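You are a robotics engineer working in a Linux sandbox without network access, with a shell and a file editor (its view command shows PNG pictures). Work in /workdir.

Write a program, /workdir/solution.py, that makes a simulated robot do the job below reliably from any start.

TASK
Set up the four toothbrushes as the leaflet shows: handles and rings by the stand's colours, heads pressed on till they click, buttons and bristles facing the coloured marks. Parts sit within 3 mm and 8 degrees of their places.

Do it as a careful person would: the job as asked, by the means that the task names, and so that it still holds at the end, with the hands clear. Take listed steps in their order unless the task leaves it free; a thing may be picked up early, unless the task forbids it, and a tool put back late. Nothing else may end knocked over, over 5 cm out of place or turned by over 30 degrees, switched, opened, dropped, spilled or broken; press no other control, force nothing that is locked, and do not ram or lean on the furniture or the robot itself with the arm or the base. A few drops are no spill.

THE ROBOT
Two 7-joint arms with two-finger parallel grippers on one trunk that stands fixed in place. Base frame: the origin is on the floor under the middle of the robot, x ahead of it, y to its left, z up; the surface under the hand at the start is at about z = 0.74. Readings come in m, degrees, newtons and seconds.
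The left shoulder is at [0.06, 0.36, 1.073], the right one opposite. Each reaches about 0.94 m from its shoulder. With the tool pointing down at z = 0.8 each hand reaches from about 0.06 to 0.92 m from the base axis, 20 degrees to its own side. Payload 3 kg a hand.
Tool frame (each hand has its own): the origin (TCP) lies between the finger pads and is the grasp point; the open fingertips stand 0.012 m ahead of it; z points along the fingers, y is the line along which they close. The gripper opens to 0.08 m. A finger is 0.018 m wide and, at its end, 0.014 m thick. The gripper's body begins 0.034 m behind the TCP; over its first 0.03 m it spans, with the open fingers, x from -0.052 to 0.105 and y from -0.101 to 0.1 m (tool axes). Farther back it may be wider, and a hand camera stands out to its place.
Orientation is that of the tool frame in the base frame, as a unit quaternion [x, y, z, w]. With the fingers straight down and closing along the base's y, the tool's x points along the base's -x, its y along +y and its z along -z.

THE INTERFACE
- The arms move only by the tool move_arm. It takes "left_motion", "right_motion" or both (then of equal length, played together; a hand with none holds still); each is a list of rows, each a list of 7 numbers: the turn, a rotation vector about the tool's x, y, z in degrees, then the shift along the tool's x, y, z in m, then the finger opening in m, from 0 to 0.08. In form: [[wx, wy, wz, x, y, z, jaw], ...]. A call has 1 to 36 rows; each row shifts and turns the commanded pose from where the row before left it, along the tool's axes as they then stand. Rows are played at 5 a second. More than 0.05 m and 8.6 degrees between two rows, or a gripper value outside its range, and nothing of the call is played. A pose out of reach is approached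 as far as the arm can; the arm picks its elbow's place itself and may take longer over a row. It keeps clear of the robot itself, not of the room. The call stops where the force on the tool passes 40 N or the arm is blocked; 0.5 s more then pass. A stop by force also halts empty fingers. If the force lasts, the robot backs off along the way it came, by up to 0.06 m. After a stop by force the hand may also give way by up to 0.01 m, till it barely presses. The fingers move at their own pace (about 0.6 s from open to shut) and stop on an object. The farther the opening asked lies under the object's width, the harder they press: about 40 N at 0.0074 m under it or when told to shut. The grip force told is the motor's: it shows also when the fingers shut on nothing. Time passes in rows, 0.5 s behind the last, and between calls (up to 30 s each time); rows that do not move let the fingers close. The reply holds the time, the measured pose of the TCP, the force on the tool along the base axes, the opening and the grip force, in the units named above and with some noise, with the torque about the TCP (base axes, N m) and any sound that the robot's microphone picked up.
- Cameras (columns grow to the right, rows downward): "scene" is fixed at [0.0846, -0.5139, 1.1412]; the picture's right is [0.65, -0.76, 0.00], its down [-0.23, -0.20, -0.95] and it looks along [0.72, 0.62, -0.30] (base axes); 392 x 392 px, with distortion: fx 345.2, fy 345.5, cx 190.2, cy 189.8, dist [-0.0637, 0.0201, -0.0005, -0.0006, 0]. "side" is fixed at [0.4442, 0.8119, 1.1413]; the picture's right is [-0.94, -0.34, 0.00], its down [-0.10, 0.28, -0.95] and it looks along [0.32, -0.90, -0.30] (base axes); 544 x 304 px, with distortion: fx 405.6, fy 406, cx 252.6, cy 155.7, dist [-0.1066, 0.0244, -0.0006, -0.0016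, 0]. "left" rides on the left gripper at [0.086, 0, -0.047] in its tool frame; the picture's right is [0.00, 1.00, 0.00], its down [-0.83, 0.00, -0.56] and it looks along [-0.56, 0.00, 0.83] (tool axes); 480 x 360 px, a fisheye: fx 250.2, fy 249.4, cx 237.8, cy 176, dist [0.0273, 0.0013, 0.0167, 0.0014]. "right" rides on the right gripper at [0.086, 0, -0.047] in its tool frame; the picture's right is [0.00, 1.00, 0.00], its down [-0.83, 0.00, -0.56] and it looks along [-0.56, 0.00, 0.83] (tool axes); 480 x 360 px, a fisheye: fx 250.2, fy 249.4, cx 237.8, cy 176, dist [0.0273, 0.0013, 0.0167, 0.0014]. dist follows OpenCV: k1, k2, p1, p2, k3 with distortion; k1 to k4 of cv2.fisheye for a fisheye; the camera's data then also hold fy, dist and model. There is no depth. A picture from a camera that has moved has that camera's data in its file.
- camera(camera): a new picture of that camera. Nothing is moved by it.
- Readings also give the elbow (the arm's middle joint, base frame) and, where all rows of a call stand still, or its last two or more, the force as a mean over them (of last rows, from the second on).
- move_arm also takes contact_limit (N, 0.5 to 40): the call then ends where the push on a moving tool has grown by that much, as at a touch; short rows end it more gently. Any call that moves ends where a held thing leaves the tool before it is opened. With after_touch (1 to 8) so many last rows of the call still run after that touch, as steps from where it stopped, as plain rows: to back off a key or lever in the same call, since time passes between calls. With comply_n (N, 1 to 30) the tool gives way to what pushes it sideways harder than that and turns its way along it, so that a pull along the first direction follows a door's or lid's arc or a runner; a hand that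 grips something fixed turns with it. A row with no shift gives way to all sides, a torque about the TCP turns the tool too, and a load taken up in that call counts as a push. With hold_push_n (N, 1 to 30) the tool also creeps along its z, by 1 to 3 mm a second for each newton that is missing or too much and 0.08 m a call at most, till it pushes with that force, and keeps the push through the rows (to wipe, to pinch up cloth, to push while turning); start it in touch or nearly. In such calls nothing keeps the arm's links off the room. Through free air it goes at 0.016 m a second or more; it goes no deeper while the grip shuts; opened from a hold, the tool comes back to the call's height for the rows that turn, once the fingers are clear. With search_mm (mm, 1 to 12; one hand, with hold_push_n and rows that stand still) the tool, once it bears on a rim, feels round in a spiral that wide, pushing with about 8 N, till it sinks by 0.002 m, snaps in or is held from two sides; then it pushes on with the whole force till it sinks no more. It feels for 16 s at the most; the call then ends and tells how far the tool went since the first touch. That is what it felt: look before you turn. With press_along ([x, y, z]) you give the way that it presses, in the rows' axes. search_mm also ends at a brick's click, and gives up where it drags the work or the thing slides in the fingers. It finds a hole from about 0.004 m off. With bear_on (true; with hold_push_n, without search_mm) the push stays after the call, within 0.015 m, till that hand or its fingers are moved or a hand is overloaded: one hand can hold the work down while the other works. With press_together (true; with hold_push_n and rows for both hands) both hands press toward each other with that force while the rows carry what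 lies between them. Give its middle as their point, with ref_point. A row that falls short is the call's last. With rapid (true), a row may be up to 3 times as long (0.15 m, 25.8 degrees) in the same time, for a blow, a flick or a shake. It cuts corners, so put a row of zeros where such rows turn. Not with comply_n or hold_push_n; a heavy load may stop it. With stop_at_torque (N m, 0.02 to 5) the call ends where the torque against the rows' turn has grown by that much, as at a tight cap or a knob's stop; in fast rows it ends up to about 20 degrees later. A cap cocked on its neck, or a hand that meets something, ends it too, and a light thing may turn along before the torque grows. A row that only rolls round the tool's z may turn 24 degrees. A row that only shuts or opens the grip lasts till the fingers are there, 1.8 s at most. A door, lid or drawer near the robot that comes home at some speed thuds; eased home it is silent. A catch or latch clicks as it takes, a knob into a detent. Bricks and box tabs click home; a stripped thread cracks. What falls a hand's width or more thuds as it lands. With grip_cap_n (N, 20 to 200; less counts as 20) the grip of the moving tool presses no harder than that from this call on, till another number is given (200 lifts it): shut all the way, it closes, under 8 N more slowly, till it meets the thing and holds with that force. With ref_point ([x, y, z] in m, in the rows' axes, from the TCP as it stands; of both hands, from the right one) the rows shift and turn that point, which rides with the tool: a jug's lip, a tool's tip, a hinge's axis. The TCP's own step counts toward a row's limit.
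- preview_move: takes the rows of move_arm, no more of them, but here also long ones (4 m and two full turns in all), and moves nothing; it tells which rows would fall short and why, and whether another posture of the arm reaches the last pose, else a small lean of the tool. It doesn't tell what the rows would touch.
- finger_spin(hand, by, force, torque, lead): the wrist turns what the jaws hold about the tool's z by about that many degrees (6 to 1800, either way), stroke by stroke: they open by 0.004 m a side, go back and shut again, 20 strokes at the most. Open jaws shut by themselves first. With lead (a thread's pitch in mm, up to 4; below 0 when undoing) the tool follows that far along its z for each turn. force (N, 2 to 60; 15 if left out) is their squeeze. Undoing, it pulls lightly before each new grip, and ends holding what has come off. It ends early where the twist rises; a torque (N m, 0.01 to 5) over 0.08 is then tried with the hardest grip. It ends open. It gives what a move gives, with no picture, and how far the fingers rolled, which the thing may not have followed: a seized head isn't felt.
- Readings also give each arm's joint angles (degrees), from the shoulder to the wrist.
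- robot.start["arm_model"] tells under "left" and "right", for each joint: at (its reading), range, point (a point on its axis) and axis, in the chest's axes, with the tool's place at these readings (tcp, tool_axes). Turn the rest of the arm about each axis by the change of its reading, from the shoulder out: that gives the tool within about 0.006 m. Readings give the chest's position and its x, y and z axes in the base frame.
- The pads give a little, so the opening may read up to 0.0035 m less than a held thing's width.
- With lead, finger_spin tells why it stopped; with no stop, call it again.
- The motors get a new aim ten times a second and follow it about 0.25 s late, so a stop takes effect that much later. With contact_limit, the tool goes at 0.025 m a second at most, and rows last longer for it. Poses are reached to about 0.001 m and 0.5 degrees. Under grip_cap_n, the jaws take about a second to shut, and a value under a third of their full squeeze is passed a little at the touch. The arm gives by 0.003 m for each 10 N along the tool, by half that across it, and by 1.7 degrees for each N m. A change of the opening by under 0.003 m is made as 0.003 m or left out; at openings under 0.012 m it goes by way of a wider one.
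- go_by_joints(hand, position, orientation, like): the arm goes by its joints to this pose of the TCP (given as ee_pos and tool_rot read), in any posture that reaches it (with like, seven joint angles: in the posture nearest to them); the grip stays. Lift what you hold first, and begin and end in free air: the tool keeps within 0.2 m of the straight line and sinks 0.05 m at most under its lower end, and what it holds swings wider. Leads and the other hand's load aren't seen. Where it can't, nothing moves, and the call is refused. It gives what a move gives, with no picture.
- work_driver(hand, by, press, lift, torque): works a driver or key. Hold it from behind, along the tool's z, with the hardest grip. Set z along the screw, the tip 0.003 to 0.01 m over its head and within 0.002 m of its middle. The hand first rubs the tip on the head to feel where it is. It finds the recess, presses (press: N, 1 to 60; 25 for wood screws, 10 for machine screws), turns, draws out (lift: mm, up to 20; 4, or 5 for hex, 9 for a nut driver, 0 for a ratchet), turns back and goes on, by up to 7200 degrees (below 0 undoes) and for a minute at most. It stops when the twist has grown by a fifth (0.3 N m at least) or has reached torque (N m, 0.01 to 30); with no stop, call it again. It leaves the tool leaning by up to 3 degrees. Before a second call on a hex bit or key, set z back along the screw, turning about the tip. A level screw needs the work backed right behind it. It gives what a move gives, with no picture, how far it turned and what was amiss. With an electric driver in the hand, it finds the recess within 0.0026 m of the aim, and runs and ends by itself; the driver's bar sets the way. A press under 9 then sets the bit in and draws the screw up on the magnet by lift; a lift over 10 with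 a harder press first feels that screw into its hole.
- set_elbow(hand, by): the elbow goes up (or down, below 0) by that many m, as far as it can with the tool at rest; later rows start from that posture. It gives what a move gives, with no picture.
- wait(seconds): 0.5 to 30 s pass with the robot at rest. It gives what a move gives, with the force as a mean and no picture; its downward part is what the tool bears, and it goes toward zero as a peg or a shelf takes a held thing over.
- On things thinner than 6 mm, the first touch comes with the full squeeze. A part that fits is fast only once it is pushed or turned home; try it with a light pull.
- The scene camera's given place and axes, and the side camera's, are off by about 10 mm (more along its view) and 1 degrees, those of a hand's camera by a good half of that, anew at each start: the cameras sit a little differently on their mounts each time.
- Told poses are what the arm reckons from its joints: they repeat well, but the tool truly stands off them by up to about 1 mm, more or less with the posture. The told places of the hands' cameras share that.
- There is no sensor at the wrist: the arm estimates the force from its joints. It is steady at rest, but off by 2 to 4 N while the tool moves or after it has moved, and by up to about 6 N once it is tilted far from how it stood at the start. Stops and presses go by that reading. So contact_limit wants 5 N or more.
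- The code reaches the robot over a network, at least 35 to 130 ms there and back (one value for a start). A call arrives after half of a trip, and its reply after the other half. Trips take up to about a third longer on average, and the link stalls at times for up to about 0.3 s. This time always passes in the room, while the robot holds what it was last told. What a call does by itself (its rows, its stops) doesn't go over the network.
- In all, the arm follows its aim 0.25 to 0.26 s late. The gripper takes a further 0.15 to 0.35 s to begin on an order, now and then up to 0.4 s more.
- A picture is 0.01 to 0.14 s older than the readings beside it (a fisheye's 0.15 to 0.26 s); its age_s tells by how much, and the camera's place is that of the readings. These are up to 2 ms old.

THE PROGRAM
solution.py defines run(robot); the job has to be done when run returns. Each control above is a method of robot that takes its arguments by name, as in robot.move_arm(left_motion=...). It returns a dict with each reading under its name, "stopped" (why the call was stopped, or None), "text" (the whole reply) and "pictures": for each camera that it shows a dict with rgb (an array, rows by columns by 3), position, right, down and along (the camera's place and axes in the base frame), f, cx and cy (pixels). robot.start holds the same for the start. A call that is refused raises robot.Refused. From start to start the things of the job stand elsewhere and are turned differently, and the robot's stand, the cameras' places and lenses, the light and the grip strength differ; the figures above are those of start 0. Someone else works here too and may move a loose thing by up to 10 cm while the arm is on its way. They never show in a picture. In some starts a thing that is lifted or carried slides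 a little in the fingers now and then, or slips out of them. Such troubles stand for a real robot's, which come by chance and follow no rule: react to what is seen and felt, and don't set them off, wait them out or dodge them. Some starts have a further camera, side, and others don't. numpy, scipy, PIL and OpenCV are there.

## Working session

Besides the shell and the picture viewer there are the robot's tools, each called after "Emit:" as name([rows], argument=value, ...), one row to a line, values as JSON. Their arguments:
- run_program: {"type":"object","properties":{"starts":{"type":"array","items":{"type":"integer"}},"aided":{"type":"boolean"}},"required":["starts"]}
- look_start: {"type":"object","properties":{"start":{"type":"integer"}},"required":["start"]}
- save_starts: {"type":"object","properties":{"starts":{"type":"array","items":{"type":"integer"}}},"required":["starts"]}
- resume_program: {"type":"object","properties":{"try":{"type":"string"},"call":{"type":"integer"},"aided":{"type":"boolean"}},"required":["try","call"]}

Start 0 reads:
time_s: 0.0
left_ee_pos: [0.4914, 0.2676, 0.9866]
left_tool_rot: [0.0, 1.0, 0.001, 0.001]
left_force: [0.0, 0.0, 0.0]
left_wrist_torque: [0.0, 0.0, 0.0]
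left_width: 0.08
left_grasp_force: 0.0
left_joint angles: [7.0, -11.5, 5.1, 145.1, 1.3, 46.2, 11.2]
left_elbow: [0.0771, 0.351, 1.399]
right_ee_pos: [0.631, -0.2095, 0.9985]
right_tool_rot: [0.0, 1.0, 0.0, 0.0]
right_force: [0.0, 0.0, 0.0]
right_wrist_torque: [0.0, 0.0, 0.0]
right_width: 0.08
right_grasp_force: 0.1
right_joint angles: [10.5, 11.6, 4.5, 114.7, -1.1, 53.7, 15.6]
right_elbow: [0.2001, -0.327, 1.366]
chest position: [0.0001, 0.0001, 1.0731]
chest axes: [[1.0, -0.0004, 0.0], [0.0004, 1.0, 0.0], [0.0, 0.0, 1.0]]
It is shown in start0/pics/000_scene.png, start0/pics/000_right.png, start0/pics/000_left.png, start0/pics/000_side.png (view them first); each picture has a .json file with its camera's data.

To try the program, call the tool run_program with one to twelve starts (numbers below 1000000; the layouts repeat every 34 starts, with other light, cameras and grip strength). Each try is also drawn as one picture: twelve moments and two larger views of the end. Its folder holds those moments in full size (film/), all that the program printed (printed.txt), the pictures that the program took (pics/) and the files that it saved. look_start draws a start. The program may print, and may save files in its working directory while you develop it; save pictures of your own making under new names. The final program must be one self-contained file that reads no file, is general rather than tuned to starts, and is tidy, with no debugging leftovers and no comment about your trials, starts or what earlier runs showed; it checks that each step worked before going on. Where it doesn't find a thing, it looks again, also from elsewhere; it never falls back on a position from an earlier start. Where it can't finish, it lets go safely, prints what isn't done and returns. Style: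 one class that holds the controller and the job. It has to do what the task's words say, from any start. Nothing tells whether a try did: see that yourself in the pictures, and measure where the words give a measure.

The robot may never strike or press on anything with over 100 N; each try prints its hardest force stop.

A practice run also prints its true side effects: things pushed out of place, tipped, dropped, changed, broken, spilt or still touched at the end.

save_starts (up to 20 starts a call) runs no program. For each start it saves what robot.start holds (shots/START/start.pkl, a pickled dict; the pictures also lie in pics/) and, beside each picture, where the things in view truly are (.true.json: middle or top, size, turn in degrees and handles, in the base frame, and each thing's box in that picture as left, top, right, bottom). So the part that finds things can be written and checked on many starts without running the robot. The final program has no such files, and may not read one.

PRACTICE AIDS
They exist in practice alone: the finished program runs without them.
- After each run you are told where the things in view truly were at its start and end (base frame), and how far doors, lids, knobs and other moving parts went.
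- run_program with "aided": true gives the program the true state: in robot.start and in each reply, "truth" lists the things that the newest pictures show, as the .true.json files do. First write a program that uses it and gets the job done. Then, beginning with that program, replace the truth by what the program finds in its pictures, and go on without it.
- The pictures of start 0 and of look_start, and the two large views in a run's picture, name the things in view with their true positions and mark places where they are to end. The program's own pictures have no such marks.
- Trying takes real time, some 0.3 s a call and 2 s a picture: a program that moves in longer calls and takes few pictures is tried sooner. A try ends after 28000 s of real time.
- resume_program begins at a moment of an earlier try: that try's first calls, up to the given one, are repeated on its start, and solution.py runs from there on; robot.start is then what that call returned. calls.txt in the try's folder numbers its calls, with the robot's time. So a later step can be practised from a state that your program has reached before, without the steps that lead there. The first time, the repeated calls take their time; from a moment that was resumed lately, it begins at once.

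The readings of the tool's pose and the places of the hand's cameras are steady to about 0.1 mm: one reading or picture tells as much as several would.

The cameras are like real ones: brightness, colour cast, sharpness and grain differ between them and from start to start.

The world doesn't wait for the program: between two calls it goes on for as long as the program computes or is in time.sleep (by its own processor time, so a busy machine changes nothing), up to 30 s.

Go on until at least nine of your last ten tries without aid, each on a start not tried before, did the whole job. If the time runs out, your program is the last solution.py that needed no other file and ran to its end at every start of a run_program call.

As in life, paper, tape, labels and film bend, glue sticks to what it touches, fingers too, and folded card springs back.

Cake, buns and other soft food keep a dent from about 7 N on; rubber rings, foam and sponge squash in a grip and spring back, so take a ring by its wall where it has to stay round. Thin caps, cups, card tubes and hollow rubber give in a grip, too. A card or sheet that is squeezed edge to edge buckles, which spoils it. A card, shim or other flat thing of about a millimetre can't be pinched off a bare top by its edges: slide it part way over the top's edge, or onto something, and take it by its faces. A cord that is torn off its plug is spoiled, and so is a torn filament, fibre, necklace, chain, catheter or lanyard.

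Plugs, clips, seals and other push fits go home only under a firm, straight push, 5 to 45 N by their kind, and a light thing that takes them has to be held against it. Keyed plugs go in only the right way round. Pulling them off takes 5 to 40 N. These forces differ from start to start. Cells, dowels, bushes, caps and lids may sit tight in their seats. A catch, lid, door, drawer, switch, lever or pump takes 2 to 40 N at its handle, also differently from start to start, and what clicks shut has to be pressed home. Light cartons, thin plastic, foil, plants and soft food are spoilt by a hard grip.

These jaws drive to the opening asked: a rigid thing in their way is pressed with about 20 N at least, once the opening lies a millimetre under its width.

```bash
cd /workdir; ls -laR . | head -50; cat start0/pics/*.json; nproc; free -g; python3 -c "import cv2, scipy, numpy; print(cv2.__version__, scipy.__version__, numpy.__version__)"
```

```text
.:
total 16
drwxr-xr-x  4 agent agent 4096 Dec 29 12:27 .
drwxr-xr-x 22 root  root  4096 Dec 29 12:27 ..
drwxr-xr-x  2 agent agent 4096 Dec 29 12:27 pics
drwxr-xr-x  3 agent agent 4096 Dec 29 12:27 start0

./pics:
total 8
drwxr-xr-x 2 agent agent 4096 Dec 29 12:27 .
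drwxr-xr-x 4 agent agent 4096 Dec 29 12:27 ..

./start0:
total 12
drwxr-xr-x 3 agent agent 4096 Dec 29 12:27 .
drwxr-xr-x 4 agent agent 4096 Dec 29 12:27 ..
drwxr-xr-x 2 agent agent 4096 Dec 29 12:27 pics

./start0/pics:
total 1032
drwxr-xr-x 2 agent agent   4096 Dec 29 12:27 .
drwxr-xr-x 3 agent agent   4096 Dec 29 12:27 ..
-rw-r--r-- 1 agent agent    271 Jan  1  1970 000_left.json
-rw-r--r-- 1 agent agent 252103 Jan  1  1970 000_left.png
-rw-r--r-- 1 agent agent    271 Jan  1  1970 000_right.json
-rw-r--r-- 1 agent agent 269740 Jan  1  1970 000_right.png
-rw-r--r-- 1 agent agent    279 Jan  1  1970 000_scene.json
-rw-r--r-- 1 agent agent 234091 Jan  1  1970 000_scene.png
-rw-r--r-- 1 agent agent    279 Jan  1  1970 000_side.json
-rw-r--r-- 1 agent agent 268090 Jan  1  1970 000_side.png
{"position": [0.4051, 0.2671, 1.0334], "right": [0.0009, 1.0, 0.0005], "down": [0.8263, -0.0011, 0.5632], "along": [0.5632, -0.0001, -0.8263], "f": 250.2, "cx": 237.8, "cy": 176.0, "fy": 249.4, "dist": [0.0273, 0.0013, 0.0167, 0.0014], "model": "fisheye", "age_s": 0.196}{"position": [0.5445, -0.21, 1.0463], "right": [0.0019, 1.0, -0.0005], "down": [0.8269, -0.0013, 0.5624], "along": [0.5624, -0.0014, -0.8269], "f": 250.2, "cx": 237.8, "cy": 176.0, "fy": 249.4, "dist": [0.0273, 0.0013, 0.0167, 0.0014], "model": "fisheye", "age_s": 0.182}{"position": [0.0846, -0.5139, 1.1412], "right": [0.6545, -0.7561, 0.0], "down": [-0.2304, -0.1994, -0.9524], "along": [0.7201, 0.6234, -0.3047], "f": 345.2, "cx": 190.2, "cy": 189.8, "fy": 345.5, "dist": [-0.0637, 0.0201, -0.0005, -0.0006, 0], "model": "radial", "age_s": 0.086}{"position": [0.4442, 0.8119, 1.1413], "right": [-0.9413, -0.3377, 0.0], "down": [-0.1014, 0.2827, -0.9538], "along": [0.3221, -0.8978, -0.3004], "f": 405.6, "cx": 252.6, "cy": 155.7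, "fy": 406.0, "dist": [-0.1066, 0.0244, -0.0006, -0.0016, 0], "model": "radial", "age_s": 0.105}2
               total        used        free      shared  buff/cache   available
Mem:               3           0           3           0           0           3
Swap:              0           0           0
4.12.0 1.16.1 2.3.5
```

View /workdir/start0/pics/000_scene.png

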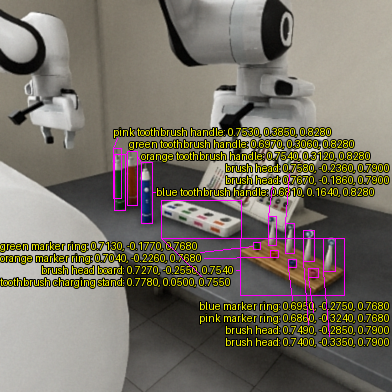

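View /workdir/start0/pics/000_right.png

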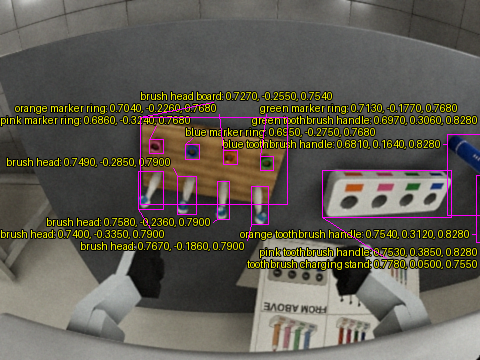

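View /workdir/start0/pics/000_left.png

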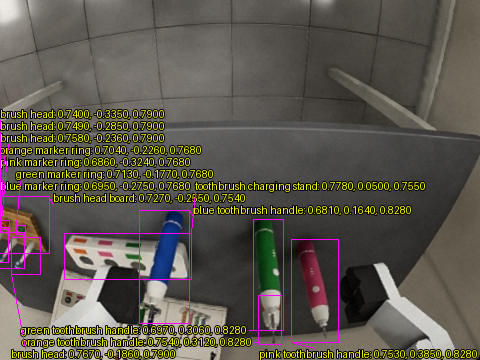

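View /workdir/start0/pics/000_side.png

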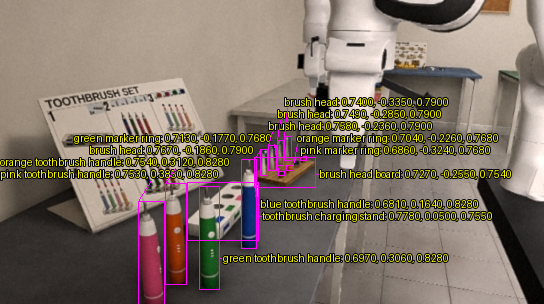

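Emit:
save_starts(starts=[0,1,2,3,4,5,6,7,8,9,10,11,12,13,14,15,16,17,18,19])

```text
shots/0: start.pkl, pics/000_scene.true.json, pics/000_right.true.json, pics/000_left.true.json, pics/000_side.true.json
shots/1: start.pkl, pics/000_scene.true.json, pics/000_right.true.json, pics/000_left.true.json, pics/000_side.true.json
shots/2: start.pkl, pics/000_scene.true.json, pics/000_right.true.json, pics/000_left.true.json, pics/000_side.true.json
shots/3: start.pkl, pics/000_scene.true.json, pics/000_right.true.json, pics/000_left.true.json, pics/000_side.true.json
shots/4: start.pkl, pics/000_scene.true.json, pics/000_right.true.json, pics/000_left.true.json, pics/000_side.true.json
shots/5: start.pkl, pics/000_scene.true.json, pics/000_right.true.json, pics/000_left.true.json, pics/000_side.true.json
shots/6: start.pkl, pics/000_scene.true.json, pics/000_right.true.json, pics/000_left.true.json, pics/000_side.true.json
shots/7: start.pkl, pics/000_scene.true.json, pics/000_right.true.json, pics/000_left.true.json, pics/000_side.true.json
shots/8: start.pkl, pics/000_scene.true.json, pics/000_right.true.json, pics/000_left.true.json, pics/000_side.true.json
shots/9: start.pkl, pics/000_scene.true.json, pics/000_right.true.json, pics/000_left.true.json, pics/000_side.true.json
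shots/10: start.pkl, pics/000_scene.true.json, pics/000_right.true.json, pics/000_left.true.json, pics/000_side.true.json
shots/11: start.pkl, pics/000_scene.true.json, pics/000_right.true.json, pics/000_left.true.json, pics/000_side.true.json
shots/12: start.pkl, pics/000_scene.true.json, pics/000_right.true.json, pics/000_left.true.json, pics/000_side.true.json
shots/13: start.pkl, pics/000_scene.true.json, pics/000_right.true.json, pics/000_left.true.json, pics/000_side.true.json
shots/14: start.pkl, pics/000_scene.true.json, pics/000_right.true.json, pics/000_left.true.json, pics/000_side.true.json
shots/15: start.pkl, pics/000_scene.true.json, pics/000_right.true.json, pics/000_left.true.json, pics/000_side.true.json
shots/16: start.pkl, pics/000_scene.true.json, pics/000_right.true.json, pics/000_left.true.json, pics/000_side.true.json
shots/17: start.pkl, pics/000_scene.true.json, pics/000_right.true.json, pics/000_left.true.json, pics/000_side.true.json
shots/18: start.pkl, pics/000_scene.true.json, pics/000_right.true.json, pics/000_left.true.json, pics/000_side.true.json
shots/19: start.pkl, pics/000_scene.true.json, pics/000_right.true.json, pics/000_left.true.json, pics/000_side.true.json
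```

Emit:
save_starts(starts=[20,21,22,23,24,25,26,27,28,29,30,31,32,33])

```text
shots/20: start.pkl, pics/000_scene.true.json, pics/000_right.true.json, pics/000_left.true.json, pics/000_side.true.json
shots/21: start.pkl, pics/000_scene.true.json, pics/000_right.true.json, pics/000_left.true.json, pics/000_side.true.json
shots/22: start.pkl, pics/000_scene.true.json, pics/000_right.true.json, pics/000_left.true.json, pics/000_side.true.json
shots/23: start.pkl, pics/000_scene.true.json, pics/000_right.true.json, pics/000_left.true.json, pics/000_side.true.json
shots/24: start.pkl, pics/000_scene.true.json, pics/000_right.true.json, pics/000_left.true.json, pics/000_side.true.json
shots/25: start.pkl, pics/000_scene.true.json, pics/000_right.true.json, pics/000_left.true.json, pics/000_side.true.json
shots/26: start.pkl, pics/000_scene.true.json, pics/000_right.true.json, pics/000_left.true.json, pics/000_side.true.json
shots/27: start.pkl, pics/000_scene.true.json, pics/000_right.true.json, pics/000_left.true.json, pics/000_side.true.json
shots/28: start.pkl, pics/000_scene.true.json, pics/000_right.true.json, pics/000_left.true.json, pics/000_side.true.json
shots/29: start.pkl, pics/000_scene.true.json, pics/000_right.true.json, pics/000_left.true.json, pics/000_side.true.json
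shots/30: start.pkl, pics/000_scene.true.json, pics/000_right.true.json, pics/000_left.true.json, pics/000_side.true.json
shots/31: start.pkl, pics/000_scene.true.json, pics/000_right.true.json, pics/000_left.true.json, pics/000_side.true.json
shots/32: start.pkl, pics/000_scene.true.json, pics/000_right.true.json, pics/000_left.true.json, pics/000_side.true.json
shots/33: start.pkl, pics/000_scene.true.json, pics/000_right.true.json, pics/000_left.true.json, pics/000_side.true.json
```

```bash
cd /workdir; ls -la shots/0 shots/0/pics; cat shots/0/pics/000_right.true.json; echo; python3 -c "
import pickle
s=pickle.load(open('shots/0/start.pkl','rb'))
for k,v in s.items():
    if k=='pictures':
        for c,p in v.items():
            print(c,{a:(b if a!='rgb' else b.shape) for a,b in p.items()})
    else: print(k,':',v)
"
```

```text
shots/0:
total 1968
drwxr-xr-x  3 agent agent    4096 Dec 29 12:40 .
drwxr-xr-x 36 agent agent    4096 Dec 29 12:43 ..
drwxr-xr-x  2 agent agent    4096 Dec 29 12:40 pics
-rw-r--r--  1 agent agent 1999360 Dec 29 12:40 start.pkl

shots/0/pics:
total 1000
drwxr-xr-x 2 agent agent   4096 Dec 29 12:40 .
drwxr-xr-x 3 agent agent   4096 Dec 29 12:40 ..
-rw-r--r-- 1 agent agent    271 Jan  1  1970 000_left.json
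-rw-r--r-- 1 agent agent 237343 Jan  1  1970 000_left.png
-rw-r--r-- 1 agent agent   2519 Jan  1  1970 000_left.true.json
-rw-r--r-- 1 agent agent    271 Jan  1  1970 000_right.json
-rw-r--r-- 1 agent agent 262162 Jan  1  1970 000_right.png
-rw-r--r-- 1 agent agent   2535 Jan  1  1970 000_right.true.json
-rw-r--r-- 1 agent agent    279 Jan  1  1970 000_scene.json
-rw-r--r-- 1 agent agent 218015 Jan  1  1970 000_scene.png
-rw-r--r-- 1 agent agent   2535 Jan  1  1970 000_scene.true.json
-rw-r--r-- 1 agent agent    279 Jan  1  1970 000_side.json
-rw-r--r-- 1 agent agent 254159 Jan  1  1970 000_side.png
-rw-r--r-- 1 agent agent   2506 Jan  1  1970 000_side.true.json
{"time_s": 0.0, "things": [{"name": "blue toothbrush handle", "centre": [0.681, 0.164, 0.828], "size": [0.028, 0.028, 0.175], "yaw": -33.0, "tilt": 0, "foot_top_z": [0.74, 0.915], "box": [447, 134, 531, 215]}, {"name": "blue marker ring", "centre": [0.695, -0.275, 0.768], "size": [0.017, 0.017, 0.008], "yaw": -100.0, "tilt": 0, "foot_top_z": [0.764, 0.772], "box": [185, 144, 199, 159]}, {"name": "green toothbrush handle", "centre": [0.697, 0.306, 0.828], "size": [0.028, 0.028, 0.175], "yaw": -131.0, "tilt": 0, "foot_top_z": [0.74, 0.915], "box": [489, 147, 543, 203]}, {"name": "green marker ring", "centre": [0.713, -0.177, 0.768], "size": [0.017, 0.017, 0.008], "yaw": -100.0, "tilt": 0, "foot_top_z": [0.764, 0.772], "box": [260, 156, 273, 170]}, {"name": "pink toothbrush handle", "centre": [0.753, 0.385, 0.828], "size": [0.028, 0.028, 0.175], "yaw": -74.0, "tilt": 0, "foot_top_z": [0.74, 0.915], "box": [503, 171, 543, 224]}, {"name": "pink marker ring", "centre": [0.686, -0.324, 0.768], "size": [0.017, 0.017, 0.008], "yaw": -100.0, "tilt": 0, "foot_top_z": [0.764, 0.772], "box": [149, 139, 163, 153]}, {"name": "orange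 toothbrush handle", "centre": [0.754, 0.312, 0.828], "size": [0.028, 0.028, 0.175], "yaw": -130.0, "tilt": 0, "foot_top_z": [0.74, 0.915], "box": [476, 175, 543, 242]}, {"name": "orange marker ring", "centre": [0.704, -0.226, 0.768], "size": [0.017, 0.017, 0.008], "yaw": -100.0, "tilt": 0, "foot_top_z": [0.764, 0.772], "box": [223, 150, 237, 164]}, {"name": "brush head", "centre": [0.767, -0.186, 0.79], "size": [0.014, 0.017, 0.073], "yaw": -120.0, "tilt": 0, "foot_top_z": [0.754, 0.826], "box": [251, 186, 268, 224]}, {"name": "brush head", "centre": [0.758, -0.236, 0.79], "size": [0.014, 0.017, 0.073], "yaw": -85.0, "tilt": 0, "foot_top_z": [0.754, 0.826], "box": [217, 181, 229, 219]}, {"name": "brush head", "centre": [0.749, -0.285, 0.79], "size": [0.014, 0.017, 0.073], "yaw": -100.0, "tilt": 0, "foot_top_z": [0.754, 0.826], "box": [177, 176, 196, 214]}, {"name": "brush head", "centre": [0.74, -0.335, 0.79], "size": [0.014, 0.017, 0.073], "yaw": -70.0, "tilt": 0, "foot_top_z": [0.754, 0.826], "box": [138, 171, 163, 209]}, {"name": "brush head board", "centre": [0.727, -0.255, 0.754], "size": [0.2, 0.11, 0.028], "yaw": -100.0, "tilt": 0, "foot_top_z": [0.74, 0.768], "box": [140, 117, 287, 204]}, {"name": "toothbrush charging stand", "centre": [0.778, 0.05, 0.755], "size": [0.244, 0.076, 0.03], "yaw": -90.0, "tilt": 0, "foot_top_z": [0.74, 0.77], "box": [322, 170, 451, 217]}]}
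stopped : None
text : time_s: 0.0
left_ee_pos: [0.4914, 0.2676, 0.9866]
left_tool_rot: [0.0, 1.0, 0.001, 0.001]
left_force: [0.0, 0.0, 0.0]
left_wrist_torque: [0.0, 0.0, 0.0]
left_width: 0.08
left_grasp_force: 0.0
left_joint angles: [7.0, -11.5, 5.1, 145.1, 1.3, 46.2, 11.2]
left_elbow: [0.0771, 0.351, 1.399]
right_ee_pos: [0.631, -0.2095, 0.9985]
right_tool_rot: [0.0, 1.0, 0.0, 0.0]
right_force: [0.0, 0.0, 0.0]
right_wrist_torque: [0.0, 0.0, 0.0]
right_width: 0.08
right_grasp_force: 0.1
right_joint angles: [10.5, 11.6, 4.5, 114.7, -1.1, 53.7, 15.6]
right_elbow: [0.2001, -0.327, 1.366]
chest position: [0.0001, 0.0001, 1.0731]
chest axes: [[1.0, -0.0004, 0.0], [0.0004, 1.0, 0.0], [0.0, 0.0, 1.0]]
time_s : 0.0
left_ee_pos : [0.4914, 0.2676, 0.9866]
left_tool_rot : [0.0, 1.0, 0.001, 0.001]
left_force : [0.0, 0.0, 0.0]
left_wrist_torque : [0.0, 0.0, 0.0]
left_width : 0.08
left_grasp_force : 0.0
left_joint angles : [7.0, -11.5, 5.1, 145.1, 1.3, 46.2, 11.2]
left_elbow : [0.0771, 0.351, 1.399]
right_ee_pos : [0.631, -0.2095, 0.9985]
right_tool_rot : [0.0, 1.0, 0.0, 0.0]
right_force : [0.0, 0.0, 0.0]
right_wrist_torque : [0.0, 0.0, 0.0]
right_width : 0.08
right_grasp_force : 0.1
right_joint angles : [10.5, 11.6, 4.5, 114.7, -1.1, 53.7, 15.6]
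right_elbow : [0.2001, -0.327, 1.366]
chest position : [0.0001, 0.0001, 1.0731]
chest axes : [[1.0, -0.0004, 0.0], [0.0004, 1.0, 0.0], [0.0, 0.0, 1.0]]
scene {'position': array([ 0.0846, -0.5139,  1.1412]), 'right': array([ 0.6545, -0.7561,  0.    ]), 'down': array([-0.2304, -0.1994, -0.9524]), 'along': array([ 0.7201,  0.6234, -0.3047]), 'f': 345.2, 'cx': 190.2, 'cy': 189.8, 'fy': 345.5, 'dist': array([-0.0637,  0.0201, -0.0005, -0.0006,  0.    ]), 'model': 'radial', 'age_s': 0.086, 'rgb': (392, 392, 3)}
right {'position': array([ 0.5445, -0.21  ,  1.0463]), 'right': array([ 1.9e-03,  1.0e+00, -5.0e-04]), 'down': array([ 0.8269, -0.0013,  0.5624]), 'along': array([ 0.5624, -0.0014, -0.8269]), 'f': 250.2, 'cx': 237.8, 'cy': 176.0, 'fy': 249.4, 'dist': array([0.0273, 0.0013, 0.0167, 0.0014]), 'model': 'fisheye', 'age_s': 0.182, 'rgb': (360, 480, 3)}
left {'position': array([0.4051, 0.2671, 1.0334]), 'right': array([9.e-04, 1.e+00, 5.e-04]), 'down': array([ 0.8263, -0.0011,  0.5632]), 'along': array([ 5.632e-01, -1.000e-04, -8.263e-01]), 'f': 250.2, 'cx': 237.8, 'cy': 176.0, 'fy': 249.4, 'dist': array([0.0273, 0.0013, 0.0167, 0.0014]), 'model': 'fisheye', 'age_s': 0.196, 'rgb': (360, 480, 3)}
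side {'position': array([0.4442, 0.8119, 1.1413]), 'right': array([-0.9413, -0.3377,  0.    ]), 'down': array([-0.1014,  0.2827, -0.9538]), 'along': array([ 0.3221, -0.8978, -0.3004]), 'f': 405.6, 'cx': 252.6, 'cy': 155.7, 'fy': 406.0, 'dist': array([-0.1066,  0.0244, -0.0006, -0.0016,  0.    ]), 'model': 'radial', 'age_s': 0.105, 'rgb': (304, 544, 3)}
arm_model : {'left': {'at': [6.99, -11.49, 5.13, 145.15, 1.29, 46.23, 11.15], 'range': [[-164.0, 164.0], [-99.0, 99.0], [-164.0, 164.0], [6.0, 174.0], [-164.0, 164.0], [-33.0, 179.0], [-209.0, 119.0]], 'point': [[0.06, 0.36, 0.0], [0.06, 0.36, 0.0], [-0.0025, 0.3677, 0.3097], [0.0766, 0.3505, 0.326], [0.4046, 0.2845, 0.1204], [0.4046, 0.2845, 0.1204], [0.4911, 0.2677, 0.0135]], 'axis': [[0.0, 0.0, -1.0], [0.1216, 0.9926, 0.0], [0.1976, -0.0242, -0.98], [0.208, 0.978, 0.0178], [-0.7096, 0.1384, 0.6908], [0.1928, 0.9812, 0.0015], [-0.0015, -0.0012, 1.0]], 'slides': [False, False, False, False, False, False, False], 'tcp': [0.4913, 0.2678, -0.0865], 'tool_axes': [[-1.0, -0.0007, -0.0015], [-0.0007, 1.0, 0.0012], [0.0015, 0.0012, -1.0]]}, 'right': {'at': [10.51, 11.58, 4.46, 114.72, -1.11, 53.71, 15.56], 'range': [[-164.0, 164.0], [-99.0, 99.0], [-164.0, 164.0], [6.0, 174.0], [-164.0, 164.0], [-33.0, 179.0], [-209.0, 119.0]], 'point': [[0.06, -0.36, 0.0], [0.06, -0.36, 0.0], [0.1224, -0.3484, 0.3096], [0.2004, -0.3274, 0.2931], [0.5461, -0.2329, 0.1324], [0.5461, -0.2329, 0.1324], [0.631, -0.2093, 0.0255]], 'axis': [[0.0, 0.0, 1.0], [-0.1825, 0.9832, 0.0], [0.1974, 0.0366, 0.9796], [-0.2569, 0.9663, 0.0156], [0.7768, 0.2161, -0.5915], [-0.268, 0.9634, 0.0], [0.0004, 0.0001, -1.0]], 'slides': [False, False, False, False, False, False, False], 'tcp': [0.631, -0.2093, -0.0745], 'tool_axes': [[-1.0, 0.0002, -0.0004], [0.0002, 1.0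, 0.0001], [0.0004, 0.0001, -1.0]]}}
```

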